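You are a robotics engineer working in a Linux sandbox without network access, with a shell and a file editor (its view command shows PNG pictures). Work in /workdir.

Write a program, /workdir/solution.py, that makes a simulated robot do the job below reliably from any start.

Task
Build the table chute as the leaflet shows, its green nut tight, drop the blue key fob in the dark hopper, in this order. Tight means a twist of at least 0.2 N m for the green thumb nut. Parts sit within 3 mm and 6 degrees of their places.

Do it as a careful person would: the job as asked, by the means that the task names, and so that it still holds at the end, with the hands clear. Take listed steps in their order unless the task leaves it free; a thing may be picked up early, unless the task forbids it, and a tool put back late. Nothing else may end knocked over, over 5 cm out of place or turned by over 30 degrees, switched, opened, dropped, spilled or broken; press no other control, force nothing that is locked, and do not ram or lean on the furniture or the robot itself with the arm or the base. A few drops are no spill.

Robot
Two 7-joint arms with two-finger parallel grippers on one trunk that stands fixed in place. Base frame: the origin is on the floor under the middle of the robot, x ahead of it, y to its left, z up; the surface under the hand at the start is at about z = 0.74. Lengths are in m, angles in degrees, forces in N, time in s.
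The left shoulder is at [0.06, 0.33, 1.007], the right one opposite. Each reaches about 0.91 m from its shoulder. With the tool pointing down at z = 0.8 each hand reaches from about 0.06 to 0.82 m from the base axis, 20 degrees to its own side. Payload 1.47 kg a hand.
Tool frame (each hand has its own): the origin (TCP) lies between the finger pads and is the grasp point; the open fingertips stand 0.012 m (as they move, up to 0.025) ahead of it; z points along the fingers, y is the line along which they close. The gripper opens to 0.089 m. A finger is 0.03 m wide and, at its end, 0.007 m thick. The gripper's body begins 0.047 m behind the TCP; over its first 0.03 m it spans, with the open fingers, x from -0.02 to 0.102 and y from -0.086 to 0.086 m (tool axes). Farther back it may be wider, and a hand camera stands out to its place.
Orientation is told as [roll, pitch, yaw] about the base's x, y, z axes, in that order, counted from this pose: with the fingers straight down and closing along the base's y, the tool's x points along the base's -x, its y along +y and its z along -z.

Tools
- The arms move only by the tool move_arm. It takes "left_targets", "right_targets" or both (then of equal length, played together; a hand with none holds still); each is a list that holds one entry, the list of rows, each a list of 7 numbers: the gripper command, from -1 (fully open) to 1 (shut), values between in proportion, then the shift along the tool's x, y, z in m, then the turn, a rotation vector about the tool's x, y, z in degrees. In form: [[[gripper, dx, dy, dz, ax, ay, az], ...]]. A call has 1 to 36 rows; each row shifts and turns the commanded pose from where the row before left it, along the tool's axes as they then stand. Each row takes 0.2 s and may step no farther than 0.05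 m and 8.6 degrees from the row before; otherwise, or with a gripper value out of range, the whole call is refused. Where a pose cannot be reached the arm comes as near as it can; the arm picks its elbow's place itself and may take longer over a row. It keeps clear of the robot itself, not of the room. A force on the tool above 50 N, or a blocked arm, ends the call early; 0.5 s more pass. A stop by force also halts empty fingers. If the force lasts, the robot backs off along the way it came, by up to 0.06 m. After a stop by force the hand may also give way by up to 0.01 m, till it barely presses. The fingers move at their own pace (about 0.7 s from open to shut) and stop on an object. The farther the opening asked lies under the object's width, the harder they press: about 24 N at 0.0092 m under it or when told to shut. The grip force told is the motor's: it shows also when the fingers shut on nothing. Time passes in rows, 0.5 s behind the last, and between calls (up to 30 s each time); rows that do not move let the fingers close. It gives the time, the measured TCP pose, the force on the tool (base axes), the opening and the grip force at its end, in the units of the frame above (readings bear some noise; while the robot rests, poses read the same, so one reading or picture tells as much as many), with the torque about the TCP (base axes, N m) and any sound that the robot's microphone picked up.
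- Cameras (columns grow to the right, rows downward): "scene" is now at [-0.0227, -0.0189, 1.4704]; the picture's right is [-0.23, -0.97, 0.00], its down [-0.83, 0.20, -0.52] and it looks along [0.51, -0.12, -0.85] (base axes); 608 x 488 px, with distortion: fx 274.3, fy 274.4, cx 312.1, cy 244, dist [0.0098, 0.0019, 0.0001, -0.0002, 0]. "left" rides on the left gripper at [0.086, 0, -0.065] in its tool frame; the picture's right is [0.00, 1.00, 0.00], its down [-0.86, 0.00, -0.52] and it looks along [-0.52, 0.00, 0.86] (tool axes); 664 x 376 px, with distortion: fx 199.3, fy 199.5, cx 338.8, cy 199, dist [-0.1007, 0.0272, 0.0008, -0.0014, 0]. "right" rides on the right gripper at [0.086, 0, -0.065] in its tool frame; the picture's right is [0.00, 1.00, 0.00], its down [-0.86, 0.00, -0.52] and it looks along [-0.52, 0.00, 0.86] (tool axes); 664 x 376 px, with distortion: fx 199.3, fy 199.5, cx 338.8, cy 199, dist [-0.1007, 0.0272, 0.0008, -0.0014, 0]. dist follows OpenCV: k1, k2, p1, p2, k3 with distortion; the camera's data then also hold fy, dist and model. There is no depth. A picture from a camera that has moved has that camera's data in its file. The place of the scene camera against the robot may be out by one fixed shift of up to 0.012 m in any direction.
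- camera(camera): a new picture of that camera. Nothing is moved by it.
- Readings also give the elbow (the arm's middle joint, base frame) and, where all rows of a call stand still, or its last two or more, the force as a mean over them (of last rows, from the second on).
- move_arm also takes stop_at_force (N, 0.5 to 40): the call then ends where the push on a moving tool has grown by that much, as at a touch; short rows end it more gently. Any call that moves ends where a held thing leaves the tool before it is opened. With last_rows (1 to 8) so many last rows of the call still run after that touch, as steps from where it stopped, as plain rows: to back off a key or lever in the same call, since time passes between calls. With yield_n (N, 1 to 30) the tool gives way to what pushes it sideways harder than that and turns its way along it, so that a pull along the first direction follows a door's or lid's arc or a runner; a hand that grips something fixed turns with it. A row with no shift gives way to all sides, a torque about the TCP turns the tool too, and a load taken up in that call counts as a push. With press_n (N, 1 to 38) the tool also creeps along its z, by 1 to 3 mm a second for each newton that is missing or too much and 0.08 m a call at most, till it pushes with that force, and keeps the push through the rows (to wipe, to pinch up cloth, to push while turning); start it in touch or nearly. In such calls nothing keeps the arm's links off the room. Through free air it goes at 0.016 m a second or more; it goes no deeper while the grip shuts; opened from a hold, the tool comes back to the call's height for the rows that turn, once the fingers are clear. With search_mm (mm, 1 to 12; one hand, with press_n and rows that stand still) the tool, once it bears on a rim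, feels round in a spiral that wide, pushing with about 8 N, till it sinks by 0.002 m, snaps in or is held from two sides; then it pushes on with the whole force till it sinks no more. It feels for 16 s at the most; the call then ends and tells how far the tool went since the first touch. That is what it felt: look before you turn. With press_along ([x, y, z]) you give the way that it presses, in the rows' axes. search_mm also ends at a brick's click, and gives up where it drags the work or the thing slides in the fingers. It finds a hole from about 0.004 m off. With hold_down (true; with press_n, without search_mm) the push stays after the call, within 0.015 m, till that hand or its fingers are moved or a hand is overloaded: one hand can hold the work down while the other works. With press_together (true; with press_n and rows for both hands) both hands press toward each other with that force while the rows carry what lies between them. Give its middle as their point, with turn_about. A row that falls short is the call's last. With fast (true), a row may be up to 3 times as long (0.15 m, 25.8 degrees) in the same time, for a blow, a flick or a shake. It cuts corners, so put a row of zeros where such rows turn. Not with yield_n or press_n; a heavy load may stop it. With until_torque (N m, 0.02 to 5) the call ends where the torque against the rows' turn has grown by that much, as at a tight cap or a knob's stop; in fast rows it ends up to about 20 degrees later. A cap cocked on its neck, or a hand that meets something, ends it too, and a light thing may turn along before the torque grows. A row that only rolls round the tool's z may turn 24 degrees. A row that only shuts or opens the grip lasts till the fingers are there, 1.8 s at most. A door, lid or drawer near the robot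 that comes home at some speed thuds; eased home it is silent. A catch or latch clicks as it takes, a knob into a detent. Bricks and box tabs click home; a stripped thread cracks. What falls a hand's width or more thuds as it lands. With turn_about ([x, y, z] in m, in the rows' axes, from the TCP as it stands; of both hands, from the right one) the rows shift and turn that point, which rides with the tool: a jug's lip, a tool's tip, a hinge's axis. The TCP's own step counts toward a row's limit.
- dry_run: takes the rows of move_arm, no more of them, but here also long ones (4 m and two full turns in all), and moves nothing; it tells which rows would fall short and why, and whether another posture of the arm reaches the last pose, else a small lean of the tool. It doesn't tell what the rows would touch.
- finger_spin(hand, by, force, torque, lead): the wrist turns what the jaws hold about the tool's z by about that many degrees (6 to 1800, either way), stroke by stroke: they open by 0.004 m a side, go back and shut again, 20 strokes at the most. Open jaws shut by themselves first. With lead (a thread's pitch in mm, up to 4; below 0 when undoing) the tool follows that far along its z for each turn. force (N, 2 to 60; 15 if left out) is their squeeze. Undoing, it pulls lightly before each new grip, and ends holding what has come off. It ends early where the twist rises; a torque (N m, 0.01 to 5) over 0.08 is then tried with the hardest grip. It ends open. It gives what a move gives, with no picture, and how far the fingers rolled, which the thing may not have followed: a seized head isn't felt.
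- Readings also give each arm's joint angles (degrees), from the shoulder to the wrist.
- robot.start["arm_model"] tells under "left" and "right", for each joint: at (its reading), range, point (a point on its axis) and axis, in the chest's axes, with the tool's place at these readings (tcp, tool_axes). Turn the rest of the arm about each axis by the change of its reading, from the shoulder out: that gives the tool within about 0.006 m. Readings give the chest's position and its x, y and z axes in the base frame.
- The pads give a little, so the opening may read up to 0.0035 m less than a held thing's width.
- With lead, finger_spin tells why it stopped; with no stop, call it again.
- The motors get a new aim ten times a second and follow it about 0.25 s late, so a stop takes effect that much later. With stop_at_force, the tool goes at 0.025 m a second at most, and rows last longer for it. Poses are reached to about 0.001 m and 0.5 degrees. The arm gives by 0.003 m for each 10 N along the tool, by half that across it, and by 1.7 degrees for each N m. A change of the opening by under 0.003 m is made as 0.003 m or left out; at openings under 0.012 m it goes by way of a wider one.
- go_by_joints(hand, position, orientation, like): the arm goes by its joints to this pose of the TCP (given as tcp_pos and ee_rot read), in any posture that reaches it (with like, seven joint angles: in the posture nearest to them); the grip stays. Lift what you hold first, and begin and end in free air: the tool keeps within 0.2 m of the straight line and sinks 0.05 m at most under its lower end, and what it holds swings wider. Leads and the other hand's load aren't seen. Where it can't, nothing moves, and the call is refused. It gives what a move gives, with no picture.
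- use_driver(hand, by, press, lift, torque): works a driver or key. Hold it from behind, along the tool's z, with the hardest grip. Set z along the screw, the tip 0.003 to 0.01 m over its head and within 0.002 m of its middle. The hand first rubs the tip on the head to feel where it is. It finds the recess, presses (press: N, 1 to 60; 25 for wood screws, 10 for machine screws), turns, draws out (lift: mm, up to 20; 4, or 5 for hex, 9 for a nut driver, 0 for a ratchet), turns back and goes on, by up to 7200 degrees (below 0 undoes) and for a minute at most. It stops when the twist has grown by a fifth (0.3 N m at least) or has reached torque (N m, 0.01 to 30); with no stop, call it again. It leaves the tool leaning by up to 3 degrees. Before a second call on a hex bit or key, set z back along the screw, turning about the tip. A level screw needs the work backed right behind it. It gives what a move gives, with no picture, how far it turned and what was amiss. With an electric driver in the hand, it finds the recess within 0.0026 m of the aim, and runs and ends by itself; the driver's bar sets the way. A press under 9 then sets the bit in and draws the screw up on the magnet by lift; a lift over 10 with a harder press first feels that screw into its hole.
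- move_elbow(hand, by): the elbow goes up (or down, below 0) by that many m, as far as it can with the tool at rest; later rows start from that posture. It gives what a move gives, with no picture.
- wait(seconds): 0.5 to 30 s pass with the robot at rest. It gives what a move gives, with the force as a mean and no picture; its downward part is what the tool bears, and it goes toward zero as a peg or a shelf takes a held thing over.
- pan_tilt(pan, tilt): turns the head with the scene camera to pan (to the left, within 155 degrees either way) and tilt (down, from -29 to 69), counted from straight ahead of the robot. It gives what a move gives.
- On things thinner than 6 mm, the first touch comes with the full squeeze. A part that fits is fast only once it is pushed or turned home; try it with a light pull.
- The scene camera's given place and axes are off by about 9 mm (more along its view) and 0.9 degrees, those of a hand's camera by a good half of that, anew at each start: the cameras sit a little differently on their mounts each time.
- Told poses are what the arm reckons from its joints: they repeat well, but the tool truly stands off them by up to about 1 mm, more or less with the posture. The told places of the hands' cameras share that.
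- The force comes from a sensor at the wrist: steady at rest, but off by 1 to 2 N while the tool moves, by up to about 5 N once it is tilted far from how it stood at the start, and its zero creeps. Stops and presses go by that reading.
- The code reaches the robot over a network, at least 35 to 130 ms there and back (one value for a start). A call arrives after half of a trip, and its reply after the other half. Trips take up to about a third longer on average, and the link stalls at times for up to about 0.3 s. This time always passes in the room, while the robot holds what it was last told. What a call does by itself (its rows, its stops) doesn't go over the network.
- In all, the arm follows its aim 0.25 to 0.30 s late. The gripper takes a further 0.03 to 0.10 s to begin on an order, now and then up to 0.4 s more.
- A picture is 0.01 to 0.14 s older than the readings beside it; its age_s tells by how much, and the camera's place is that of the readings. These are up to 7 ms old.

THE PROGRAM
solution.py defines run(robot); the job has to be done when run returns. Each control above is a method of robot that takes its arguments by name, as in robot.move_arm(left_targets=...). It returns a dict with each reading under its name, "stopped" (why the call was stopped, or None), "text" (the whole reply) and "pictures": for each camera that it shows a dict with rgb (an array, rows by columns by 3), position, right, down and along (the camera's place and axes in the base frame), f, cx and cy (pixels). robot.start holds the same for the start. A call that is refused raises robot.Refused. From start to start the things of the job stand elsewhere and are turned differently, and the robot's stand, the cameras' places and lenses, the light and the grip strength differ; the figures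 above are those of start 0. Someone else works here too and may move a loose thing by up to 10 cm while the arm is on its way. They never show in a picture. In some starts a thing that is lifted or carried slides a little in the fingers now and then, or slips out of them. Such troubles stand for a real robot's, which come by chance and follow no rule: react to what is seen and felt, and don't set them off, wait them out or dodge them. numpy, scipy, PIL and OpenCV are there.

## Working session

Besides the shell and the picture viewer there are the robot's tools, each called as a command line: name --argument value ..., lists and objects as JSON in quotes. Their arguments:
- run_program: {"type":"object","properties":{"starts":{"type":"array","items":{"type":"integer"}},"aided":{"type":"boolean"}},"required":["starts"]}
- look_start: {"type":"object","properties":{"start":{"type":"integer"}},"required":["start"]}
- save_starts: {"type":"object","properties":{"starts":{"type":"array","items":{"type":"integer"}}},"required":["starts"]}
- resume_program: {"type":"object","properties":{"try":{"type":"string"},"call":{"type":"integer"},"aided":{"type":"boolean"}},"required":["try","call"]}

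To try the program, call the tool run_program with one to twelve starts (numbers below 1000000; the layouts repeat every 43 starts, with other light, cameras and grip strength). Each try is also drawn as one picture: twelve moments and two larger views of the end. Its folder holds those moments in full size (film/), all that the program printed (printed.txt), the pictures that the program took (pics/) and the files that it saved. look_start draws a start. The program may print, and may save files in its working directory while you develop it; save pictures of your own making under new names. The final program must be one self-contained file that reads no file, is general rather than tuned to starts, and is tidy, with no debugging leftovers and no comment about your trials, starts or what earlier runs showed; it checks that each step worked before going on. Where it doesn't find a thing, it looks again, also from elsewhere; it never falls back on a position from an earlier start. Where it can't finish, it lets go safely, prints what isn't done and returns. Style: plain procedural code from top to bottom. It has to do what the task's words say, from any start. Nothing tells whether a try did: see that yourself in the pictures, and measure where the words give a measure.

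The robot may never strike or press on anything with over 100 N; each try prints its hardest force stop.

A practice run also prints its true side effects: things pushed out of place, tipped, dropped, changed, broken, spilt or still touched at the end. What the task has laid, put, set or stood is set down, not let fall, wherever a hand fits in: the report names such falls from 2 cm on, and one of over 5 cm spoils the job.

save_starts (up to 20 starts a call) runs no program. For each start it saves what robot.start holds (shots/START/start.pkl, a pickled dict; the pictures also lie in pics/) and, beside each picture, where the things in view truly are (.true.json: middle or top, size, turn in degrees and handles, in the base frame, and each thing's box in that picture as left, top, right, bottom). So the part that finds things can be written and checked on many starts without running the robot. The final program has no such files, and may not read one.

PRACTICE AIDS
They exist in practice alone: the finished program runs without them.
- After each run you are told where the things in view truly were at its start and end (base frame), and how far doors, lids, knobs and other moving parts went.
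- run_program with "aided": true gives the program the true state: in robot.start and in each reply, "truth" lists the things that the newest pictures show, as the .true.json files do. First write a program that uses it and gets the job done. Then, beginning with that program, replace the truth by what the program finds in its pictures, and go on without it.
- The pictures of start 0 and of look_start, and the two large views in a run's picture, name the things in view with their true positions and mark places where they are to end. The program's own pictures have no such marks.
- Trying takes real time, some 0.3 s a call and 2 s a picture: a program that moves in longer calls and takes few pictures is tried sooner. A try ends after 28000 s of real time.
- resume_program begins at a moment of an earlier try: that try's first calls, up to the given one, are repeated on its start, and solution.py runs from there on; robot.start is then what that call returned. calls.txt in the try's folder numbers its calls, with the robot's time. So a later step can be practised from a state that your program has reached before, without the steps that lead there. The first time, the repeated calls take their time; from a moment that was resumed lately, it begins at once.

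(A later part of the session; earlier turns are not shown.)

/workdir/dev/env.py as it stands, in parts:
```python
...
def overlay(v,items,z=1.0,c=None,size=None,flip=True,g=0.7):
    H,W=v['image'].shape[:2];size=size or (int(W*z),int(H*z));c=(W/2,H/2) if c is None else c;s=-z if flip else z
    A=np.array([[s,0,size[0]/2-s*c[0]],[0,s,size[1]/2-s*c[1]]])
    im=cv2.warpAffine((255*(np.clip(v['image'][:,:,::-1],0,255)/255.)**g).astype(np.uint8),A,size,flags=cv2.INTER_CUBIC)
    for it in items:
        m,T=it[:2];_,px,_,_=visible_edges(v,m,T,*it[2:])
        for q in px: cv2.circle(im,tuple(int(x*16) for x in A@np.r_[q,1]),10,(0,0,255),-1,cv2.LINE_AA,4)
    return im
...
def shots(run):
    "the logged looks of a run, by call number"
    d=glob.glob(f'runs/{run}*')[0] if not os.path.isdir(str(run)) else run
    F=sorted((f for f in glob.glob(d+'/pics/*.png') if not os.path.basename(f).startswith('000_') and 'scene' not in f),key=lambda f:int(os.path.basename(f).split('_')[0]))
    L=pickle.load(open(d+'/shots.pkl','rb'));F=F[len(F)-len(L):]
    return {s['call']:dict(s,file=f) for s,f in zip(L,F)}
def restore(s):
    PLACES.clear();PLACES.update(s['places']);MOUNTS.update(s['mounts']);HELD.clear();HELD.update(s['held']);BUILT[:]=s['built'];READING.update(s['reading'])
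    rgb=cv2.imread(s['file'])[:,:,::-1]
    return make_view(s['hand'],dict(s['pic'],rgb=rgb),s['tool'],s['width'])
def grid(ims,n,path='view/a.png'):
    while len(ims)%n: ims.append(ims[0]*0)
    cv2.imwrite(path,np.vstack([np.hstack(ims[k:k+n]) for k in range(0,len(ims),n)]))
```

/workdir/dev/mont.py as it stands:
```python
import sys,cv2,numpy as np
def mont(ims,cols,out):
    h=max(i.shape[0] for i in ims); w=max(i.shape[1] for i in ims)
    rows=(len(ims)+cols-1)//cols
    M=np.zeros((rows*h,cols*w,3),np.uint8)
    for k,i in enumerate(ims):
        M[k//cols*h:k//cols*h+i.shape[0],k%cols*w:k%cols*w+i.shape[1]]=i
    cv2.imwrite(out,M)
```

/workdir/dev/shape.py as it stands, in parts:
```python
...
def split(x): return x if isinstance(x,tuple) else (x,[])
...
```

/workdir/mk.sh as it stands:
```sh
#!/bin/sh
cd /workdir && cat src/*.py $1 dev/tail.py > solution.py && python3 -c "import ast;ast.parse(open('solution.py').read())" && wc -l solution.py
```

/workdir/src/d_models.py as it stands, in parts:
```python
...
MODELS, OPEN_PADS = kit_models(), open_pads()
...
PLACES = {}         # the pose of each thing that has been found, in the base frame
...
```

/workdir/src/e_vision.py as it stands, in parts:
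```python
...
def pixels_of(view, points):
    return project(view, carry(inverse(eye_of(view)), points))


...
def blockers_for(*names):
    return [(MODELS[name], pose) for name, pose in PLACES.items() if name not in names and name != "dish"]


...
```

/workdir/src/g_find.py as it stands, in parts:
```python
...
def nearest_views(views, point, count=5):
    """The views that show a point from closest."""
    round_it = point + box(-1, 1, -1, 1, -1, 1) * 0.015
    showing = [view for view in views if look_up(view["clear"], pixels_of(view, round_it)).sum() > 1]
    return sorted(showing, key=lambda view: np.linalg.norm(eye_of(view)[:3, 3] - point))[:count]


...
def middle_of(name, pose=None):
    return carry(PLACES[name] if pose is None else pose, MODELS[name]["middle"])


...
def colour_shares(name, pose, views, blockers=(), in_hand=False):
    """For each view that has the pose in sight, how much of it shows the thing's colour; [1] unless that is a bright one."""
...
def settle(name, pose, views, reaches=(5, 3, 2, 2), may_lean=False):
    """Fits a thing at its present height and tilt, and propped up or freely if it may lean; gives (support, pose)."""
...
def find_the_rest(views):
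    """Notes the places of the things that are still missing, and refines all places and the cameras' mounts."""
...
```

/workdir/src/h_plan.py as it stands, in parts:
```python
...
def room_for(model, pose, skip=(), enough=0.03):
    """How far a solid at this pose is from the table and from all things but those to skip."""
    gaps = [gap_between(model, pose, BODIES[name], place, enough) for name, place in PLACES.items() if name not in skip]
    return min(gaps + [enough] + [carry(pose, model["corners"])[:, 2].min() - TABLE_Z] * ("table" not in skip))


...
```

View /workdir/runs/024_start80/film.png

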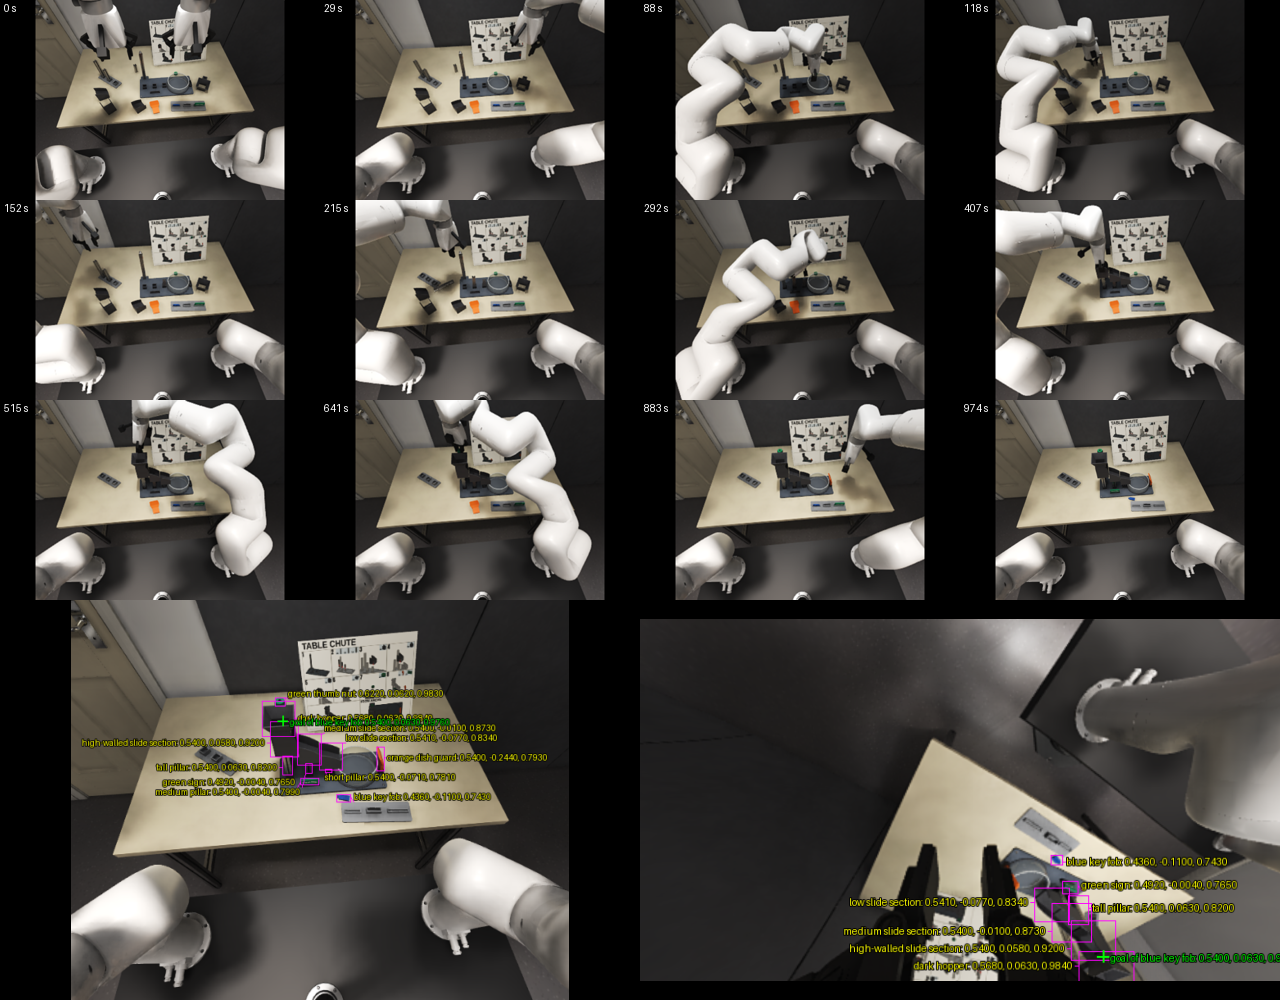

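```bash
cd /workdir; ls runs/024_start80 runs/024_start80/film; tail -32 runs/024_start80/dev.txt | cut -c1-220; cat runs/024_start80/printed.txt; ls view dev data | head -150 | tr '\n' ' '
```

```text
runs/024_start80:
calls.txt
dev.txt
film
film.png
pics
printed.txt
shots.pkl
solution.py

runs/024_start80/film:
00_0s.png
01_29s.png
02_88s.png
03_118s.png
04_152s.png
05_215s.png
06_292s.png
07_407s.png
08_515s.png
09_641s.png
10_883s.png
11_974s.png
 467  936.0  = next_move <fob right c1.8 w6 tilt 0/0 cam 87/-90 open 26/26>  cpu3
 467  936.0  take  <fob right c1.8 w6 tilt 0/0 cam 87/-90 open 26/26>
 468  936.0    .move_arm r 1   [451.6  -4.5 862.5] F [-0.1 -0.4 -0.1]  w25.6   
 469  940.2    .go_by_joints r   dt2.1 dq59 off0 [ 377.7 -133.9  858.1] F [-0.2  0.   0.4]  w25.6   
 470  942.3    .look right 
 470  942.3    = follow True  fob[ 0.4  2.2  0.  -0.   0.  -0. ] sup 0.77 
 471  942.3    .move_arm r 3 {'stop_at_force': 5}  [ 378.  -131.7  817.9] F [-0.1 -0.4  0.3]  w25.6   
 472  944.8    .look right 
 472  944.8    = follow True  fob[ 0.2  0.1  0.   0.  -0.  -0.4] sup 0.59 
 473  944.8    .move_arm r 3 {'stop_at_force': 5}  [ 378.4 -131.3  778.5] F [-0.3 -0.3  0.3]  w25.6   
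 474  947.2    .move_arm r 1   [ 378.4 -131.3  778.5] F [-0.3 -0.3  0.3]  w5.6   
 475  948.4    .move_arm r 2 {'stop_at_force': 15}  [ 378.6 -131.4  818.6] F [-0.1 -0.4  0.1]  w5.6   
 476  950.8    .move_arm r 1   [ 378.5 -131.5  818.4] F [-0.1 -0.3  0.1]  w5.6   
 476  951.5  = take held  
 476  951.5  put  <fob right c1.8 w6 tilt 0/0 cam 180/-90 open 26/26>
 477  951.5    .move_arm r 3   [ 378.5 -131.5  898.6] F [-0.3 -0.3  0. ]  w5.6   
 478  953.0    .go_by_joints r   dt4.4 dq186 off1 [ 495.8   26.5 1147.2] F [-0.3 -0.4  0.1]  w5.6   
 479  957.4    .move_arm r 3   [ 539.9   61.5 1090.1] F [-0.1 -0.3  0.4]  w5.6   
 480  958.7    .move_arm r 2 {'stop_at_force': 6}  [ 539.6   62.  1050.3] F [-0.2 -0.1  0.1]  w5.6   
 481  961.1    .move_arm r 1   [ 539.6   62.  1050.3] F [-0.1 -0.2  0. ]  w5.6   
 482  961.9    .look right held err [ 0.6 -2.   0.2] yaw 90.0 tilt 90
 482  961.9    = has_slid False  held[ 0.2 -0.  -0.  -0.  -0.  -0. ] 
 482  961.9    = plate_offset [ 1.1 -0.9 -0. ] y-0  
 483  961.9    .move_arm r 3 {'stop_at_force': 4}  [ 540.8   60.8 1006.4] F [-0.1 -0.3  0.2]  w5.6   
 484  964.7    .move_arm r 2   [ 540.8   60.9 1006.3] F [-0.2 -0.2  0.1]  w5.6   
 485  965.6    #MOVED blue key fob [0.54, 0.063, 0.983] 90.0 -> [0.452, -0.09, 0.758] 113.0 16
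 485  965.6    .move_arm r 1   [ 540.9   60.9 1006.3] F [-0.1 -0.3  0.3]  w26.0   
 486  966.6    #MOVED blue key fob [0.452, -0.09, 0.758] 113.0 -> [0.436, -0.11, 0.743] 73.0 0
 486  966.6    .move_arm r 3 {'stop_at_force': 8}  [ 540.7   60.3 1086.6] F [ 0.  -0.2  0.1]  w26.0   
 486  970.6  = put home  
 487  970.6    .go_by_joints r   dt3.0 dq74 off1 [ 270.5 -549.8 1130.2] F [-0.2 -0.2  0.2]  w26.0   
 487  973.6  = park True  
data: ba_010_start0.pkl ba_010_start1.pkl ba_010_start2.pkl ba_010_start3.pkl ba_011_start10.pkl ba_011_start15.pkl ba_011_start2.pkl ba_011_start5.pkl ba_011_start6.pkl ba_011_start8.pkl cal_0.pkl cal_010_start0.pkl cal_010_start1.pkl cal_010_start2.pkl cal_010_start3.pkl cal_011_start10.pkl cal_011_start15.pkl cal_011_start2.pkl cal_011_start5.pkl cal_011_start6.pkl cal_011_start8.pkl cal_11.pkl cal_14.pkl cal_17.pkl cal_22.pkl cal_23.pkl cal_30.pkl cal_32.pkl cal_38.pkl cal_4.pkl cal_7.pkl cal_9.pkl heldlooks.pkl pl_0.pkl pl_1.pkl pl_10.pkl pl_11.pkl pl_12.pkl pl_13.pkl pl_14.pkl pl_15.pkl pl_16.pkl pl_17.pkl pl_18.pkl pl_19.pkl pl_2.pkl pl_20.pkl pl_21.pkl pl_22.pkl pl_23.pkl pl_24.pkl pl_25.pkl pl_26.pkl pl_27.pkl pl_28.pkl pl_29.pkl pl_3.pkl pl_30.pkl pl_31.pkl pl_32.pkl pl_33.pkl pl_34.pkl pl_35.pkl pl_36.pkl pl_37.pkl pl_38.pkl pl_39.pkl pl_4.pkl pl_40.pkl pl_41.pkl pl_42.pkl pl_5.pkl pl_6.pkl pl_7.pkl pl_8.pkl pl_9.pkl survey_0.pkl survey_11.pkl survey_14.pkl survey_17.pkl survey_22.pkl survey_23.pkl survey_30.pkl survey_32.pkl survey_38.pkl survey_4.pkl survey_7.pkl survey_9.pkl  dev: L.sh P2.pkl P3.pkl P4.pkl aim.py ba.py c1.py c2.py c3.py c4.py c5.py cam.py drops.py ed.py env.py f1.py f2.py f3.py h1.py h2.py h3.py k1.py kin0.py lf.py m1.py m2.py m3.py m4.py m5.py m6.py map.py mk_true.py mkres.py mont.py nut.py p1.py p2.py p3.py p4.py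 plates.pkl q.py q2.py r1.py r2.py r3.py s1.py s2.py s3.py shape.py shapes.py sum.py t1.py t10.py t11.py t12.py t13.py t14.py t15.py t16.py 
```

```bash
cd /workdir; cat > dev/fob.py <<'E'
import glob,re,sys,numpy as np
for d in sorted(glob.glob('runs/*_start*')):
    try: L=open(d+'/dev.txt').read().split('\n')
    except: continue
    if not any(d[5:].startswith(p) for p in sys.argv[1:]): continue
    pl=[l for l in L if '= take_stock' in l]
    if not pl: continue
    p=np.array(re.search(r'plate \[(.*?)\]',pl[0]).group(1).split(),float)
    ks=[k for k,l in enumerate(L) if 'put  <fob' in l]
    if not ks: continue
    k=ks[-1]
    mv=[l for l in L[k:] if '#MOVED blue key fob' in l]
    if not mv: print(d[5:],'-');continue
    o=''
    for l in mv:
        m=re.search(r'\[(.*?)\] (\S+) -> \[(.*?)\] (\S+) (\S+)',l)
        a,b=[np.array(m.group(i).split(','),float)*1000-[*p,0] for i in (1,3)]
        if not o: o='from %s yaw %s'%(a.round(),m.group(2))
    held=[l for l in L[k:] if 'held err' in l]
    print(d[5:],o,'tilt',held[-1].split()[-1] if held else '','-> %s t%s r%.0f'%(b.round(),m.group(5),np.hypot(*b[:2])),'OUT' if np.hypot(*b[:2])>66 else '',re.search(r'<fob (.*?)open',L[k]).group(1))
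E
python3 dev/fob.py 01 02; ls view
```

```text
016_start0 from [ -1. 228. 983.] yaw -180.0 tilt 90 -> [-32.  34. 756.] t180 r47  right c3.9 w6 tilt 0/0 cam -180/0 
018_start11 from [  1. 225. 989.] yaw 90.0 tilt 90 -> [-10.   7. 752.] t5 r12  left c2.2 w6 tilt 0/0 cam -180/90 
018_start14 from [ -0. 227. 983.] yaw 0.0 tilt 0 -> [ 22. -29. 756.] t0 r36  left c3.2 w19 tilt 90/0 cam 180/-0 
018_start2 from [  1. 227. 983.] yaw 90.0 tilt 0 -> [  6. -43. 756.] t0 r43  right c3.3 w19 tilt 90/0 cam -0/-90 
018_start5 -
019_start22 from [ -0. 230. 985.] yaw 90.0 tilt 0 -> [ -0. 230. 771.] t0 r230 OUT right c4.7 w19 tilt 90/10 cam -170/90 
019_start9 from [  0. 228. 983.] yaw -180.0 tilt 180 -> [-14. 194. 751.] t180 r195 OUT right c3.9 w19 tilt 90/10 cam 170/180 
021_start43 from [ -1. 228. 984.] yaw 180.0 tilt 89 -> [  3. -39. 757.] t177 r39  right c2.8 w6 tilt 10/10 cam 180/-0 
021_start44 from [  4. 228. 984.] yaw 0.0 tilt 90 -> [ -4. -43. 756.] t180 r44  left c2.1 w6 tilt 0/0 cam 0/-0 
021_start45 from [  3. 228. 982.] yaw 0.0 tilt 90 -> [  3. -30. 756.] t180 r30  right c2.0 w6 tilt 0/0 cam -180/180 
021_start46 from [ -3. 228. 984.] yaw -180.0 tilt 90 -> [  1. -37. 756.] t0 r37  left c2.0 w6 tilt 10/10 cam 180/0 
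021_start47 from [  4. 228. 984.] yaw 0.0 tilt 90 -> [  5. -29. 756.] t180 r29  right c2.0 w6 tilt 0/0 cam 0/0 
021_start48 from [  1. 226. 984.] yaw -90.0 tilt 90 -> [ -2.  41. 757.] t90 r41  right c1.8 w6 tilt 0/0 cam 180/90 
021_start49 from [  1. 224. 985.] yaw -90.0 tilt 90 -> [ 32.  -9. 756.] t180 r33  right c2.3 w6 tilt 0/0 cam 180/90 
021_start50 from [ -0. 224. 986.] yaw -90.0 tilt 90 -> [ -0. -51. 757.] t90 r51  right c1.9 w6 tilt 0/0 cam -180/90 
021_start51 from [  3. 228. 984.] yaw 0.0 tilt 90 -> [ -3. -36. 756.] t0 r36  right c2.1 w6 tilt 0/0 cam -180/-180 
021_start52 from [  0. 228. 984.] yaw -180.0 tilt 89 -> [-100. -143.  743.] t0 r174 OUT right c2.0 w6 tilt 10/10 cam 180/0 
021_start53 from [ -1. 228. 984.] yaw -180.0 tilt 90 -> [ 29. -17. 756.] t0 r33  right c2.0 w6 tilt 0/0 cam -180/-0 
021_start54 from [  0. 228. 984.] yaw 90.0 tilt 90 -> [  0.  35. 757.] t90 r35  right c2.0 w6 tilt 10/10 cam 180/-90 
022_start55 from [  3. 228. 984.] yaw 0.0 tilt 89 -> [ -2. -20. 762.] t90 r20  left c2.3 w6 tilt 10/10 cam 0/-0 
022_start56 from [ -0. 225. 983.] yaw -90.0 tilt 90 -> [ -9. -37. 751.] t180 r38  right c2.0 w6 tilt 0/0 cam 0/-90 
022_start57 from [  1. 226. 984.] yaw -90.0 tilt 90 -> [  0. -34. 775.] t90 r34  left c2.0 w6 tilt 0/0 cam -180/90 
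022_start58 from [  4. 226. 984.] yaw 0.0 tilt 90 -> [ 150. -119.  743.] t0 r192 OUT right c1.8 w6 tilt 0/0 cam 0/-0 
022_start59 from [  0. 226. 984.] yaw -90.0 tilt 90 -> [  0. -32. 757.] t90 r32  right c2.1 w6 tilt 0/0 cam 180/90 
022_start60 from [ -0. 226. 978.] yaw -90.0 tilt 90 -> [  7. -21. 751.] t0 r22  right c2.0 w6 tilt 10/10 cam 0/-90 
022_start61 from [  1. 228. 983.] yaw -180.0 tilt 90 -> [ 14. -31. 752.] t3 r34  right c1.9 w6 tilt 0/0 cam -180/0 
022_start62 from [ -2. 227. 983.] yaw -135.0 tilt 89 -> [ -2. -40. 756.] t0 r40  right c2.7 w6 tilt 10/10 cam 180/45 
022_start63 from [  1. 229. 985.] yaw 89.0 tilt 90 -> [ 25.  26. 756.] t180 r36  right c2.0 w6 tilt 10/10 cam 0/90 
022_start64 from [  3. 228. 984.] yaw 0.0 tilt 90 -> [  7. -40. 762.] t90 r40  left c2.5 w6 tilt 10/10 cam 0/-0 
022_start65 from [  0. 229. 984.] yaw 0.0 tilt 90 -> [-10. -19. 756.] t3 r21  right c1.8 w6 tilt 0/0 cam 0/0 
022_start66 from [ -2. 224. 985.] yaw -90.0 tilt 90 -> [ 24.  31. 756.] t0 r39  right c1.8 w6 tilt 0/0 cam 180/90 
023_start68 from [ -1. 226. 984.] yaw -90.0 tilt 90 -> [  2.   5. 757.] t90 r5  left c1.7 w6 tilt 0/0 cam -180/90 
023_start69 from [  0. 231. 984.] yaw 90.0 tilt 90 -> [ -1. -47. 762.] t90 r47  left c2.0 w6 tilt 0/0 cam -180/-90 
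023_start70 from [ -0. 227. 984.] yaw -90.0 tilt 90 -> [ 43.   4. 756.] t0 r43  left c1.4 w6 tilt 0/0 cam 180/90 
023_start71 from [ -0. 228. 981.] yaw 90.0 tilt 90 -> [  6.  42. 751.] t180 r43  right c1.8 w6 tilt 0/0 cam 0/90 
023_start72 from [  2. 229. 984.] yaw 0.0 tilt 90 -> [  8. -16. 757.] t178 r18  right c2.0 w6 tilt 10/10 cam 0/-0 
023_start73 from [  1. 224. 984.] yaw -90.0 tilt 90 -> [ 11. -36. 752.] t8 r37  left c2.0 w6 tilt 0/0 cam 0/-90 
023_start74 from [  1. 228. 983.] yaw 90.0 tilt 90 -> [  1. -53. 775.] t90 r53  left c2.0 w6 tilt 0/0 cam 0/90 
023_start75 from [ -3. 228. 983.] yaw 0.0 tilt 90 -> [ -8. -45. 757.] t3 r46  left c2.3 w6 tilt 10/10 cam 0/0 
023_start76 from [  0. 226. 983.] yaw -90.0 tilt 90 -> [-14.  43. 756.] t0 r45  right c1.8 w6 tilt 0/0 cam -180/90 
023_start77 from [  0. 229. 983.] yaw 90.0 tilt 90 -> [  1.  24. 757.] t90 r24  right c2.0 w6 tilt 0/0 cam 180/90 
023_start78 from [  0. 229. 984.] yaw 90.0 tilt 90 -> [ -6.  45. 762.] t90 r45  right c2.0 w6 tilt 10/10 cam 0/90 
024_start110 from [  1. 228. 984.] yaw 0.0 tilt 90 -> [-11. -21. 756.] t0 r24  left c2.1 w6 tilt 0/0 cam 0/0 
024_start67 from [  4. 228. 983.] yaw 0.0 tilt 90 -> [-11. -39. 758.] t176 r41  left c2.1 w6 tilt 0/0 cam 0/-0 
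024_start79 from [  0. 231. 981.] yaw 90.0 tilt 90 -> [-18.  30. 756.] t1 r35  right c1.9 w6 tilt 0/0 cam 180/-90 
024_start80 from [ -0. 229. 983.] yaw 90.0 tilt 90 -> [-104.   56.  743.] t0 r118 OUT right c1.8 w6 tilt 0/0 cam 180/-90 
024_start81 from [ -2. 229. 984.] yaw 0.0 tilt 90 -> [-13. -30. 756.] t0 r33  left c2.0 w6 tilt 0/0 cam 0/0 
024_start82 from [ -0. 226. 984.] yaw -90.0 tilt 90 -> [ -9. -18. 762.] t90 r20  left c2.1 w6 tilt 0/0 cam 0/-90 
024_start83 from [  0. 226. 984.] yaw -90.0 tilt 90 -> [-10.   8. 762.] t90 r12  left c2.0 w6 tilt 0/0 cam 0/-90 
024_start84 from [  0. 226. 983.] yaw -90.0 tilt 90 -> [ 30.  20. 756.] t0 r37  right c1.8 w6 tilt 0/0 cam 180/90 
024_start85 from [ -5. 228. 985.] yaw 180.0 tilt 90 -> [ 11. -45. 756.] t0 r46  right c1.8 w6 tilt 0/0 cam -180/-0 
a.png
b.png
b1.png
b2.png
b3.png
b4.png
l004.png
l015.png
m0.png
m1.png
```

```bash
cd /workdir; for s in 80 83; do grep -n "= tighten" runs/024_start$s/dev.txt; n=$(grep -n "= tighten" runs/024_start$s/dev.txt | cut -d: -f1); sed -n "$((n-38)),$((n))p" runs/024_start$s/dev.txt | cut -c1-170; done; cat dev/mkres.py
```

```text
496: 379  749.5    = tighten True  
 342  705.0      .move_arm r 1   [ 621.    57.7 1006.8] F [ 0.9 -0.1  0.3] M0.02 nut 59.0 0.983 w26.4   
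 343  706.0      .move_arm r 15 {'until_torque': 0.13999999999999999}  [ 618.4   60.3 1006.6] F [-0.5  1.3  0.2] M-0.05 nut 3.0 0.983 w26.4 row 8: the torque grew by the 
 344  708.5      .move_arm r 1   [ 618.4   60.2 1006.6] F [ 0.5 -0.7  0.3] M0.05 nut 3.0 0.983 w36.0   
 345  709.5      .move_arm r 9   [ 621.8   58.2 1007. ] F [ 0.2 -0.8  0.5] M0.04 nut 3.0 0.983 w36.0   
 346  712.1      .move_arm r 1   [ 621.4   58.7 1005.3] F [ 0.5 -0.4  0.2] M0.08 nut 3.0 0.983 w26.8   
 347  713.8      .move_arm r 2   [ 621.3   58.7 1005.4] F [ 0.4 -0.9 -1.6] M0.09 nut 0.0 0.983 w26.8   
 348  715.6      .move_arm r 2   [ 621.1   58.8 1005.4] F [-0.9 -1.7 -2.5] M0.17 nut -3.0 0.983 w26.8   
 349  716.6      .move_arm r 2   [ 620.9   58.9 1005.4] F [-1.5 -1.1 -2.8] M0.18 nut -6.0 0.983 w26.8   
 350  717.5      .move_arm r 2   [ 620.9   58.9 1005.5] F [-0.8 -1.5 -3.1] M0.27 nut -8.0 0.983 w26.8   
 351  718.5      .move_arm r 2   [ 620.8   59.  1005.6] F [-0.6 -1.9 -3. ] M0.25 nut -11.0 0.983 w26.8   
 352  719.5      .move_arm r 2   [ 620.6   59.2 1005.9] F [-0.7 -1.2 -3.1] M0.30 nut -12.0 0.983 w26.8   
 353  720.5      .move_arm r 2   [ 620.8   59.5 1006.2] F [-0.6 -0.9 -0.8] M0.20 nut -12.0 0.983 w27.2   
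 354  721.4      .move_arm r 2   [ 620.6   59.7 1006.4] F [ 0.8  1.2 -0.8] M0.23 nut -12.0 0.983 w27.2   
 355  722.4      .move_arm r 2   [ 620.6   59.8 1006.6] F [-0.1 -0.6  0. ] M0.19 nut -12.0 0.983 w27.2   
 356  723.4      .move_arm r 2   [ 620.5   60.1 1006.9] F [-0.3 -0.4  0.2] M0.19 nut -12.0 0.983 w27.2   
 357  724.4      .move_arm r 2   [ 620.    59.8 1007. ] F [-1.3 -0.7  0.2] M0.13 nut -12.0 0.983 w27.2   
 358  726.1      .move_arm r 2   [ 620.1   60.1 1007. ] F [ 2.6 -0.4  1.1] M0.06 nut -12.0 0.983 w27.2   
 359  727.9      .move_arm r 2   [ 619.5   59.8 1006.9] F [ 1.  -1.2  2.2] M0.05 nut -12.0 0.983 w26.8   
 360  728.9      .move_arm r 2   [ 619.4   60.  1006.8] F [ 0.7 -0.3  2.4] M0.14 nut -12.0 0.983 w26.4   
 361  729.8      .move_arm r 2   [ 619.4   60.2 1006.7] F [ 1.1 -0.8  2.7] M0.25 nut -13.0 0.983 w26.4   
 362  730.8      .move_arm r 1   [ 619.1   60.4 1006.1] F [ 0.3 -0.5  0.2] M0.05 nut -13.0 0.983 w36.0   
 363  731.8      .move_arm r 8   [ 621.1   58.9 1006.6] F [ 0.1 -0.4  0.2] M0.04 nut -13.0 0.983 w36.0   
 364  733.9      .move_arm r 1   [ 621.3   58.9 1006.7] F [2.3 0.6 0.2] M0.01 nut -13.0 0.983 w27.2   
 365  734.9      .move_arm r 2   [ 621.3   59.2 1006.7] F [ 0.9 -0.1  0.1] M0.17 nut -13.0 0.983 w27.2   
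 366  735.9      .move_arm r 2   [ 621.1   59.1 1006.6] F [3.9 0.6 0.2] M0.13 nut -13.0 0.983 w27.2   
 367  736.8      .move_arm r 2   [ 620.8   58.7 1006.5] F [ 1.1 -0.6  0.7] M0.01 nut -13.0 0.983 w26.8   
 368  737.8      .move_arm r 2   [ 620.7   58.7 1006.5] F [ 0.9 -0.6  0.3] M0.14 nut -13.0 0.983 w26.8   
 369  738.8      .move_arm r 2   [ 620.2   58.5 1006.5] F [ 2.6 -1.   0.2] M0.25 nut -13.0 0.983 w26.4   
 370  739.8      .move_arm r 2   [ 620.6   59.2 1006.4] F [ 1.1 -0.9  0.2] M0.30 nut -13.0 0.983 w26.8   
 371  740.7      .move_arm r 2   [ 620.2   59.  1006.4] F [ 3.  -0.7  0.1] M0.26 nut -13.0 0.983 w27.2   
 372  741.7      .move_arm r 2   [ 620.1   59.2 1006.3] F [ 1.1 -0.3  0.4] M0.29 nut -13.0 0.983 w27.2   
 373  742.7      .move_arm r 2   [ 619.5   58.8 1006.3] F [ 2.2 -0.7  0.1] M0.21 nut -13.0 0.983 w27.2   
 374  743.6      .move_arm r 2   [ 620.    59.5 1006.5] F [ 1.2 -2.1  0.5] M0.19 nut -13.0 0.983 w27.2   
 375  744.6      .move_arm r 2   [ 619.7   59.5 1006.5] F [ 3.  -1.1  0.1] M0.18 nut -13.0 0.983 w27.2   
 376  745.6      .move_arm r 2   [ 619.1   59.3 1006.3] F [ 2.5 -1.5  0.1] M0.14 nut -13.0 0.983 w27.2   
 377  746.5      .move_arm r 2   [ 619.2   60.  1006.3] F [ 1.3 -2.5  0.3] M0.14 nut -14.0 0.983 w26.8   
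 378  747.5      .move_arm r 2   [ 618.8   59.8 1006.3] F [ 3.  -1.4  0.1] M0.10 nut -14.0 0.983 w26.8   
 379  748.5      .move_arm r 2   [ 619.1   60.2 1006.3] F [ 4.5 -1.4  0.1] M0.20 nut -14.0 0.983 w26.4   
 379  749.5    = tighten True  
684: 570  887.2    = tighten True  cpu1
 533  831.4      .move_arm r 1   [ 668.1  108.9 1008.9] F [-1.8 -0.6  1.5] M-0.13 nut 106.0 0.984 w27.2   
 534  832.8      .move_arm r 9 {'until_torque': 0.13999999999999999}  [ 667.3  113.6 1008.7] F [-0.8  0.3  0. ] M-0.01 nut 47.0 0.984 w27.2   
 535  835.2      .move_arm r 1   [ 667.3  113.6 1008.7] F [-1.3  0.4 -0.1] M0.00 nut 47.0 0.984 w36.4   
 536  836.2      .move_arm r 9   [ 667.9  109.4 1009. ] F [-0.6  2.   1. ] M-0.11 nut 47.0 0.984 w36.4   
 537  838.6      .move_arm r 1   [ 668.5  109.2 1009.3] F [1.8 0.7 1.7] M-0.11 nut 47.0 0.984 w27.2   
 538  839.6      .move_arm r 9 {'until_torque': 0.13999999999999999}  [ 667.1  113.4 1009. ] F [4.6 3.3 0. ] M0.02 nut -12.0 0.984 w27.2   
 539  842.0      .move_arm r 1   [ 667.1  113.5 1008.9] F [-1.6  0.7  0. ] M-0.02 nut -12.0 0.984 w36.4   
 540  843.4      .move_arm r 9   [ 666.7  109.  1009.2] F [-0.5  1.7  1.3] M-0.10 nut -12.0 0.984 w36.4   
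 541  845.9      .move_arm r 2   [ 669.9  109.7 1007.7] F [-0.5  1.5  1.1] M-0.10 nut -12.0 0.984 w36.4   
 542  846.9      .move_arm r 1   [ 669.7  109.9 1007.9] F [-1.   1.9  1.3] M-0.07 nut -12.0 0.984 w27.2   
 543  848.0      .move_arm r 9 {'until_torque': 0.13999999999999999}  [ 668.4  113.4 1007.8] F [-1.   1.  -0.1] M0.01 nut -71.0 0.983 w27.2   
 544  850.5      .move_arm r 1   [ 668.5  113.3 1007.8] F [-1.4  0.3 -0.1] M0.01 nut -71.0 0.983 w36.4   
 545  851.5      .move_arm r 9   [ 669.2  109.2 1008.1] F [-0.4  1.4  1. ] M-0.09 nut -71.0 0.983 w36.4   
 546  853.9      .move_arm r 1   [ 669.   109.4 1008.1] F [-0.7  2.1  1. ] M-0.07 nut -71.0 0.983 w27.2   
 547  854.9      .move_arm r 9 {'until_torque': 0.13999999999999999}  [ 667.8  113.7 1008. ] F [-1.7  1.3 -0.4] M-0.04 nut -130.0 0.983 w27.2   
 548  857.3      .move_arm r 1   [ 667.8  113.6 1008.1] F [-1.2  0.8 -0.3] M-0.03 nut -130.0 0.983 w36.4   
 549  858.3      .move_arm r 9   [ 669.   109.3 1008.3] F [0.1 1.3 1.2] M-0.04 nut -130.0 0.983 w36.4   
 550  860.7      .move_arm r 1   [ 669.1  109.3 1008.3] F [0.2 1.2 1.6] M-0.04 nut -129.0 0.983 w27.2   
 551  861.7      .move_arm r 9 {'until_torque': 0.13999999999999999}  [ 667.4  113.9 1008.1] F [-2.   2.5  0. ] M-0.02 nut 173.0 0.983 w27.2   
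 552  864.1      .move_arm r 1   [ 667.3  112.7 1008.1] F [-1.2  0.2 -0.1] M0.02 nut 173.0 0.983 w36.0   
 553  865.1      .move_arm r 9   [ 668.5  109.2 1008.1] F [-0.2  1.8  1.4] M-0.09 nut 173.0 0.983 w36.0   
 554  867.7      .move_arm r 1   [ 668.7  109.1 1008.3] F [0.6 1.1 1.7] M-0.10 nut 173.0 0.983 w27.2   
 555  868.7      .move_arm r 9 {'until_torque': 0.13999999999999999}  [ 666.5  113.1 1008. ] F [-1.   1.4  0.3] M-0.17 nut 128.0 0.983 w26.4 row 8: the torque grew by the
 556  870.9      .move_arm r 1   [ 666.6  113.  1008. ] F [-1.4  0.8 -0.1] M-0.04 nut 128.0 0.983 w36.0   
 557  871.9      .move_arm r 8   [ 668.6  110.  1008.8] F [-0.2  1.2  1.6] M-0.06 nut 128.0 0.983 w36.0   
 558  874.1      .move_arm r 1   [ 668.9  109.6 1008.8] F [-0.2  1.5  1.5] M-0.05 nut 128.0 0.983 w27.2   
 559  875.1      .move_arm r 2   [ 668.8  109.7 1008.8] F [0.2 0.8 1.4] M0.13 nut 125.0 0.983 w27.2   
 560  876.1      .move_arm r 2   [ 668.7  109.9 1008.8] F [0.1 1.2 0.8] M0.08 nut 123.0 0.983 w27.2   
 561  877.1      .move_arm r 2   [ 668.7  110.  1008.8] F [-0.1  1.3  1.7] M0.14 nut 122.0 0.983 w27.2   
 562  878.1      .move_arm r 2   [ 668.6  110.3 1008.7] F [-0.3  1.6  1. ] M0.01 nut 122.0 0.983 w27.2   
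 563  879.1      .move_arm r 2   [ 668.6  110.5 1008.7] F [-0.4  1.2  1.1] M0.02 nut 122.0 0.983 w27.2   
 564  880.2      .move_arm r 2   [ 668.9  110.9 1008.7] F [0.1 0.6 1.4] M0.03 nut 122.0 0.983 w27.2   
 565  881.2      .move_arm r 2   [ 669.   111.1 1008.6] F [0.  1.2 0.7] M-0.05 nut 122.0 0.983 w27.2   
 566  882.2      .move_arm r 2   [ 668.4  111.  1008.6] F [-0.5  0.9  0.9] M-0.13 nut 122.0 0.983 w26.9   
 567  883.2      .move_arm r 2   [ 667.6  111.  1008.5] F [-1.   1.4  0.7] M0.04 nut 122.0 0.983 w26.4   
 568  884.2      .move_arm r 2   [ 667.7  111.3 1008.5] F [0.1 1.1 0.6] M0.10 nut 121.0 0.983 w26.4   
 569  885.2      .move_arm r 2   [ 667.6  111.5 1008.4] F [-1.  -0.3  1.1] M0.15 nut 120.0 0.983 w26.9   
 570  886.2      .move_arm r 2   [ 667.7  111.7 1008.5] F [-1.2 -0.3  0.3] M0.23 nut 118.0 0.983 w26.9   
 570  887.2    = tighten True  cpu1
"mkres.py RUN SHOTCALL BODY : builds solution.py with the state of that logged look, for resume_program"
import sys,pickle,base64,subprocess
exec(open('dev/env.py').read())
run,call,body=sys.argv[1],int(sys.argv[2]),sys.argv[3]
s=[x for x in pickle.load(open(f'runs/{run}/shots.pkl','rb')) if x['call']<=call][-1]
st=pickle.load(open('shots/%d/start.pkl'%(int(run.split('start')[1].split('_')[0])%43),'rb'))
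L=lambda d:{k:np.asarray(v).tolist() if isinstance(v,np.ndarray) else v for k,v in d.items()}
state=dict(p=L(s['places']),m=L(s['mounts']),h=L(s['held']),b=s['built'],busy=s['hand'],a={h:L(arm_geometry(st,h)) for h in HANDS})
open('/tmp/res.py','w').write('''
def _resume(robot):
    S=%r
    A=lambda d:{k:np.array(v) if isinstance(v,list) else v for k,v in d.items()}
    note(robot.start);PLACES.update(A(S['p']));MOUNTS.update(A(S['m']));HELD.update(A(S['h']));BUILT[:]=S['b'];BUSY['hand']=S['busy']
    for h in HANDS: ARMS[h]=A(S['a'][h]);GRIPS[h]=0.0 if HELD and h==S['busy'] else width_of(h)
'''%state+open(body).read())
subprocess.run(['./mk.sh','/tmp/res.py'])
```

```bash
cd /workdir; grep "find_the_rest" runs/024_start110/dev.txt; cat > dev/t25.py <<'E'
exec(open('dev/env.py').read())
S=shots('024_start110')
calls=sorted(S)
for c in calls[:60]:
    p=S[c]['places']
    if c in (23,44,46,81,83): print(c,{n:(middle_of(n,p[n])*1000).round() for n in ('nut','sign','print board') if n in p})
first=next(c for c in calls if 'nut' in S[c]['places'])
V=[restore(S[c]) for c in calls if c<first]
restore(S[first])
p=PLACES['nut'];W=nearest_views(V,middle_of('nut'))
print(first,settle('nut',p,V)[0],colour_shares('nut',p,W),colour_shares('nut',p,W,blockers_for('nut')),room_for(MODELS['nut'],p,['nut']))
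ims=[]
for v in nearest_views(V,middle_of('nut'),6):
    c=pixels_of(v,middle_of('nut')[None])[0]
    ims.append(overlay(v,[(MODELS['nut'],p)],z=5,c=c,size=(400,400)))
grid(ims,3)
E
python3 dev/t25.py
```

```text
  20   30.5    = find_the_rest None [] cpu49
  41   93.6    = find_the_rest None [] cpu4
23 {'nut': array([ 300., -368.,  760.]), 'sign': array([ 299., -353.,  763.]), 'print board': array([ 301., -285.,  751.])}
23 0.5658225750144807 [np.float32(0.39700052), np.float32(0.36035618), np.float32(0.46933907), np.float32(0.2977502)] [np.float32(0.26732674), np.float32(0.30135804), np.float32(0.12643743), np.float32(0.060168512)] -0.002688871688605538
```

```bash
cd /workdir; cat > dev/nut2.py <<'E'
import glob,re,sys,numpy as np
for d in sorted(glob.glob('runs/*_start*')):
    if not any(d[5:].startswith(p) for p in sys.argv[1:]): continue
    L=open(d+'/dev.txt').read().split('\n')
    a=[k for k,l in enumerate(L) if ' tighten  <' in l];b=[k for k,l in enumerate(L) if '= tighten' in l]
    if not b: continue
    R=[]
    for l in L[a[-1]:b[-1]]:
        m=re.search(r'move_arm \w (\d+) (.*?)\[(.*?)\] F \[(.*?)\] M(\S+) nut (\S+) (\S+) w(\S+)',l)
        if m and m.group(6)!='None': R.append((int(m.group(1)),'until' in m.group(2),float(m.group(5)),float(m.group(6)),float(m.group(8)),'torque grew' in l))
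    if not R: continue
    yaw=np.unwrap([r[3] for r in R],period=360)
    z0=[r[2] for r in R if r[4]>33 and r[0]>2];z1=[r[2] for r in R if r[4]>33 and r[0]==1]
    k0=max(k for k,r in enumerate(R) if r[1])
    seq=' '.join('%d:%.2f'%(yaw[k0]-yaw[k],R[k][2]) for k in range(k0+1,len(R)) if yaw[k]<yaw[k-1] and R[k][4]<33)
    print(d[5:],'turn %d'%(yaw[0]-yaw[-1]),'z0 %.2f/%.2f z1 %.2f/%.2f'%(np.median(z0[-6:]),z0[-1],np.median(z1[-6:]),z1[-1]),'n%d'%(len(R)-k0),'max %.2f'%max(r[2] for r in R[k0:]),'|',seq)
E
python3 dev/nut2.py 021 022 023 024
```

```text
021_start43 turn 16 z0 0.01/0.00 z1 0.01/0.01 n11 max 0.35 | 1:0.10 4:0.17 6:0.23 8:0.26 10:0.28 12:0.26 14:0.35
021_start44 turn 2175 z0 0.01/0.01 z1 -0.04/-0.02 n10 max 0.32 | 1:0.15 3:0.19 5:0.24 7:0.25 9:0.32
021_start45 turn -1414 z0 -0.01/-0.02 z1 -0.01/-0.01 n10 max 0.28 | 1:0.10 3:0.12 5:0.21 7:0.15 9:0.28
021_start46 turn 2187 z0 0.03/0.02 z1 0.03/0.03 n8 max 0.32 | 3:0.14 6:0.16 9:0.24 11:0.32
021_start47 turn -331 z0 0.01/0.01 z1 0.01/0.02 n14 max 0.33 | 2:0.12 3:0.14 5:0.13 8:0.18 10:0.20 12:0.24 14:0.21 16:0.33
021_start48 turn 2176 z0 0.00/0.00 z1 0.00/0.01 n19 max 0.27 | 3:0.15 6:0.10 9:0.21 12:0.22 14:0.21 17:0.27 18:0.25
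021_start49 turn 15 z0 -0.02/-0.01 z1 -0.02/-0.02 n12 max 0.31 | 1:0.08 4:0.11 6:0.10 8:0.18 10:0.23 12:0.20 14:0.24 16:0.31
021_start50 turn 2174 z0 -0.01/-0.01 z1 0.00/-0.01 n11 max 0.32 | 2:0.08 4:0.14 7:0.17 9:0.25 11:0.19 12:0.25 14:0.32
021_start51 turn 2189 z0 -0.01/-0.01 z1 -0.02/-0.01 n15 max 0.28 | 3:0.09 6:0.12 9:0.13 11:0.20 13:0.25 14:0.21 15:0.28
021_start52 turn 2196 z0 -0.03/-0.05 z1 -0.01/-0.01 n7 max 0.23 | 2:0.17 5:0.19 8:0.23
021_start53 turn 1467 z0 -0.04/-0.04 z1 -0.02/-0.04 n9 max 0.29 | 3:0.09 6:0.15 9:0.14 11:0.23 14:0.29
021_start54 turn 2168 z0 -0.04/-0.04 z1 -0.01/-0.01 n7 max 0.24 | 3:0.09 6:0.12 8:0.24
022_start55 turn 2177 z0 0.03/0.04 z1 0.01/0.02 n12 max 0.32 | 2:0.18 4:0.25 6:0.27 8:0.29 11:0.32
022_start56 turn 12 z0 0.01/0.02 z1 0.04/0.02 n9 max 0.30 | 2:0.13 4:0.21 6:0.20 8:0.24 10:0.30
022_start57 turn 2193 z0 -0.01/0.00 z1 0.01/0.00 n15 max 0.34 | 3:0.10 6:0.12 9:0.15 10:0.13 11:0.07 12:0.19 14:0.24 16:0.26 18:0.23 20:0.34
022_start58 turn -333 z0 -0.03/-0.03 z1 -0.02/-0.02 n12 max 0.29 | 1:0.05 3:0.09 5:0.10 8:0.14 10:0.19 12:0.17 15:0.15 16:0.29
022_start59 turn -649 z0 -0.01/-0.01 z1 0.00/0.00 n19 max 0.23 | 2:0.19 4:0.14 6:0.20 8:0.23 10:0.22
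022_start60 turn 2171 z0 -0.02/-0.02 z1 -0.04/-0.05 n6 max 0.26 | 3:0.19 6:0.26
022_start61 turn 737 z0 -0.01/-0.01 z1 -0.01/0.00 n12 max 0.28 | 1:0.14 3:0.10 6:0.17 8:0.19 10:0.21 12:0.26 14:0.27 16:0.28
022_start62 turn 2175 z0 -0.03/-0.04 z1 -0.07/-0.05 n18 max 0.25 | 3:0.12 5:0.18 8:0.13 11:0.22 12:0.19
022_start63 turn 2175 z0 -0.07/-0.07 z1 0.01/-0.02 n11 max 0.25 | 2:0.08 5:0.14 7:0.14 9:0.08 12:0.18 14:0.14 16:0.25
022_start64 turn 2176 z0 0.02/0.02 z1 0.02/0.02 n17 max 0.37 | 3:0.11 6:0.17 9:0.17 11:0.18 12:0.17 14:0.24 16:0.27 19:0.30 20:0.37
022_start65 turn 2228 z0 0.00/0.00 z1 -0.01/0.00 n11 max 0.30 | 3:0.14 6:0.13 9:0.15 11:0.21 14:0.18 16:0.26
022_start66 turn 2177 z0 -0.02/-0.02 z1 -0.01/-0.02 n11 max 0.40 | 2:0.10 5:0.10 9:0.12 11:0.18 14:0.23 17:0.18 20:0.40
023_start68 turn 2189 z0 -0.09/-0.09 z1 -0.06/-0.07 n5 max 0.23 | 1:0.23
023_start69 turn 2176 z0 -0.04/-0.06 z1 -0.06/-0.06 n10 max 0.22 | 2:0.18 4:0.19 6:0.18 8:0.22
023_start70 turn 2188 z0 0.01/0.00 z1 0.05/0.03 n13 max 0.29 | 2:0.14 5:0.16 7:0.18 8:0.12 9:0.20 11:0.27 13:0.29
023_start71 turn 2189 z0 0.02/0.01 z1 0.02/0.02 n12 max 0.35 | 1:0.19 4:0.12 6:0.20 8:0.29 10:0.25 12:0.27 14:0.35
023_start72 turn 2169 z0 -0.02/-0.01 z1 0.05/0.03 n7 max 0.26 | 3:0.08 6:0.15 8:0.26
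023_start73 turn 2189 z0 -0.01/0.02 z1 0.04/0.06 n8 max 0.34 | 2:0.18 5:0.17 8:0.20 11:0.34
023_start74 turn 2173 z0 0.01/0.02 z1 -0.06/0.03 n9 max 0.30 | 2:0.30
023_start75 turn 2187 z0 0.00/-0.02 z1 -0.02/-0.02 n12 max 0.28 | 3:0.20 5:0.17 7:0.18 9:0.28
023_start76 turn 33 z0 -0.02/-0.02 z1 -0.01/-0.02 n17 max 0.28 | 3:0.10 6:0.12 9:0.13 10:0.15 12:0.22 13:0.22 15:0.28
023_start77 turn 2192 z0 0.01/0.00 z1 0.01/-0.01 n31 max 0.29 | 3:0.12 6:0.09 8:0.15 10:0.13 12:0.21 14:0.24 15:0.25 16:0.24 17:0.19
023_start78 turn 2188 z0 0.01/0.01 z1 0.03/0.04 n9 max 0.33 | 3:0.20 6:0.23 8:0.25 11:0.28
024_start110 turn 1096 z0 0.00/0.00 z1 0.00/0.00 n14 max 0.42 | 2:0.11 5:0.10 7:0.16 9:0.15 11:0.21 13:0.20 15:0.24 17:0.23 19:0.42
024_start67 turn 2187 z0 -0.01/-0.01 z1 -0.01/-0.01 n11 max 0.26 | 3:0.10 5:0.09 7:0.18 9:0.16 11:0.20 13:0.26
024_start79 turn 2173 z0 -0.01/-0.01 z1 -0.01/-0.01 n10 max 0.31 | 2:0.15 4:0.12 7:0.19 9:0.25 11:0.19 13:0.31
024_start80 turn 2175 z0 0.03/0.04 z1 0.04/0.05 n37 max 0.30 | 3:0.09 6:0.17 9:0.18 11:0.27 14:0.25 15:0.30 16:0.25 17:0.14
024_start81 turn 2173 z0 -0.04/-0.03 z1 -0.05/-0.04 n15 max 0.25 | 2:0.22 5:0.19 6:0.08
024_start82 turn 15 z0 0.01/0.02 z1 0.01/0.02 n10 max 0.33 | 2:0.16 4:0.18 7:0.21 9:0.24 11:0.27 13:0.33
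024_start83 turn 2173 z0 -0.09/-0.06 z1 -0.01/-0.04 n16 max 0.23 | 3:0.13 5:0.08 6:0.14 7:0.10 8:0.15 10:0.23
024_start84 turn 12 z0 0.02/0.01 z1 -0.01/0.00 n9 max 0.31 | 2:0.14 5:0.15 8:0.14 11:0.27 14:0.31
024_start85 turn 2172 z0 0.03/0.02 z1 0.04/0.04 n10 max 0.32 | 3:0.12 6:0.17 8:0.19 11:0.25 14:0.19 17:0.32
```

```bash
cd /workdir; cat > dev/t25.py <<'E'
exec(open('dev/env.py').read())
S=shots('024_start110')
calls=sorted(S)
V=[restore(S[c]) for c in calls if c<23]
restore(S[23])
for n in list(PLACES):
    if n not in ('plate','leaflet'): del PLACES[n]
_ip=is_possible
def is_possible(name,pose,views):
    r=_ip(name,pose,views)
    if name=='nut': print(r,'sign' in PLACES,(middle_of(name,pose)*1000).round(),np.round(colour_shares(name, pose, nearest_views(views, middle_of(name, pose)), blockers_for(name)),2),room_for(MODELS[name], pose, [name, "leaflet", "dish", "table"], 0),settle(name,pose,views)[0])
    return r
_s=settle
def settle(name,pose,views,*a,**k):
    r=_s(name,pose,views,*a,**k)
    if name in('sign','fob'): print(name,r[0])
    return r
find_the_rest(V)
print('nut' in PLACES)
E
python3 dev/t25.py
```

```text
fob 0.5589015632903067
sign 0.7411812550252924
False
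```

```bash
cd /workdir; ls runs/024_start110/pics | head -5; cat runs/024_start110/pics/000_left.json | head -c 900; echo; cmp runs/024_start110/solution.py solution.py; grep -n "is_possible" runs/024_start110/solution.py
```

```text
000_left.json
000_left.png
000_right.json
000_right.png
000_scene.json
{"position": [0.2598, 0.183, 1.2258], "right": [-0.0011, 1.0, -0.0018], "down": [0.8554, 0.0019, 0.518], "along": [0.518, -0.001, -0.8554], "f": 199.3, "cx": 338.8, "cy": 199.0, "fy": 199.5, "dist": [-0.1007, 0.0272, 0.0008, -0.0014, 0], "model": "radial", "age_s": 0.044}
966:def is_possible(name, pose, views):
997:    found = [entry for entry in found if is_possible(name, entry[1], views)]
1016:    return [entry for entry in found if is_possible(name, entry[1], views)]
```

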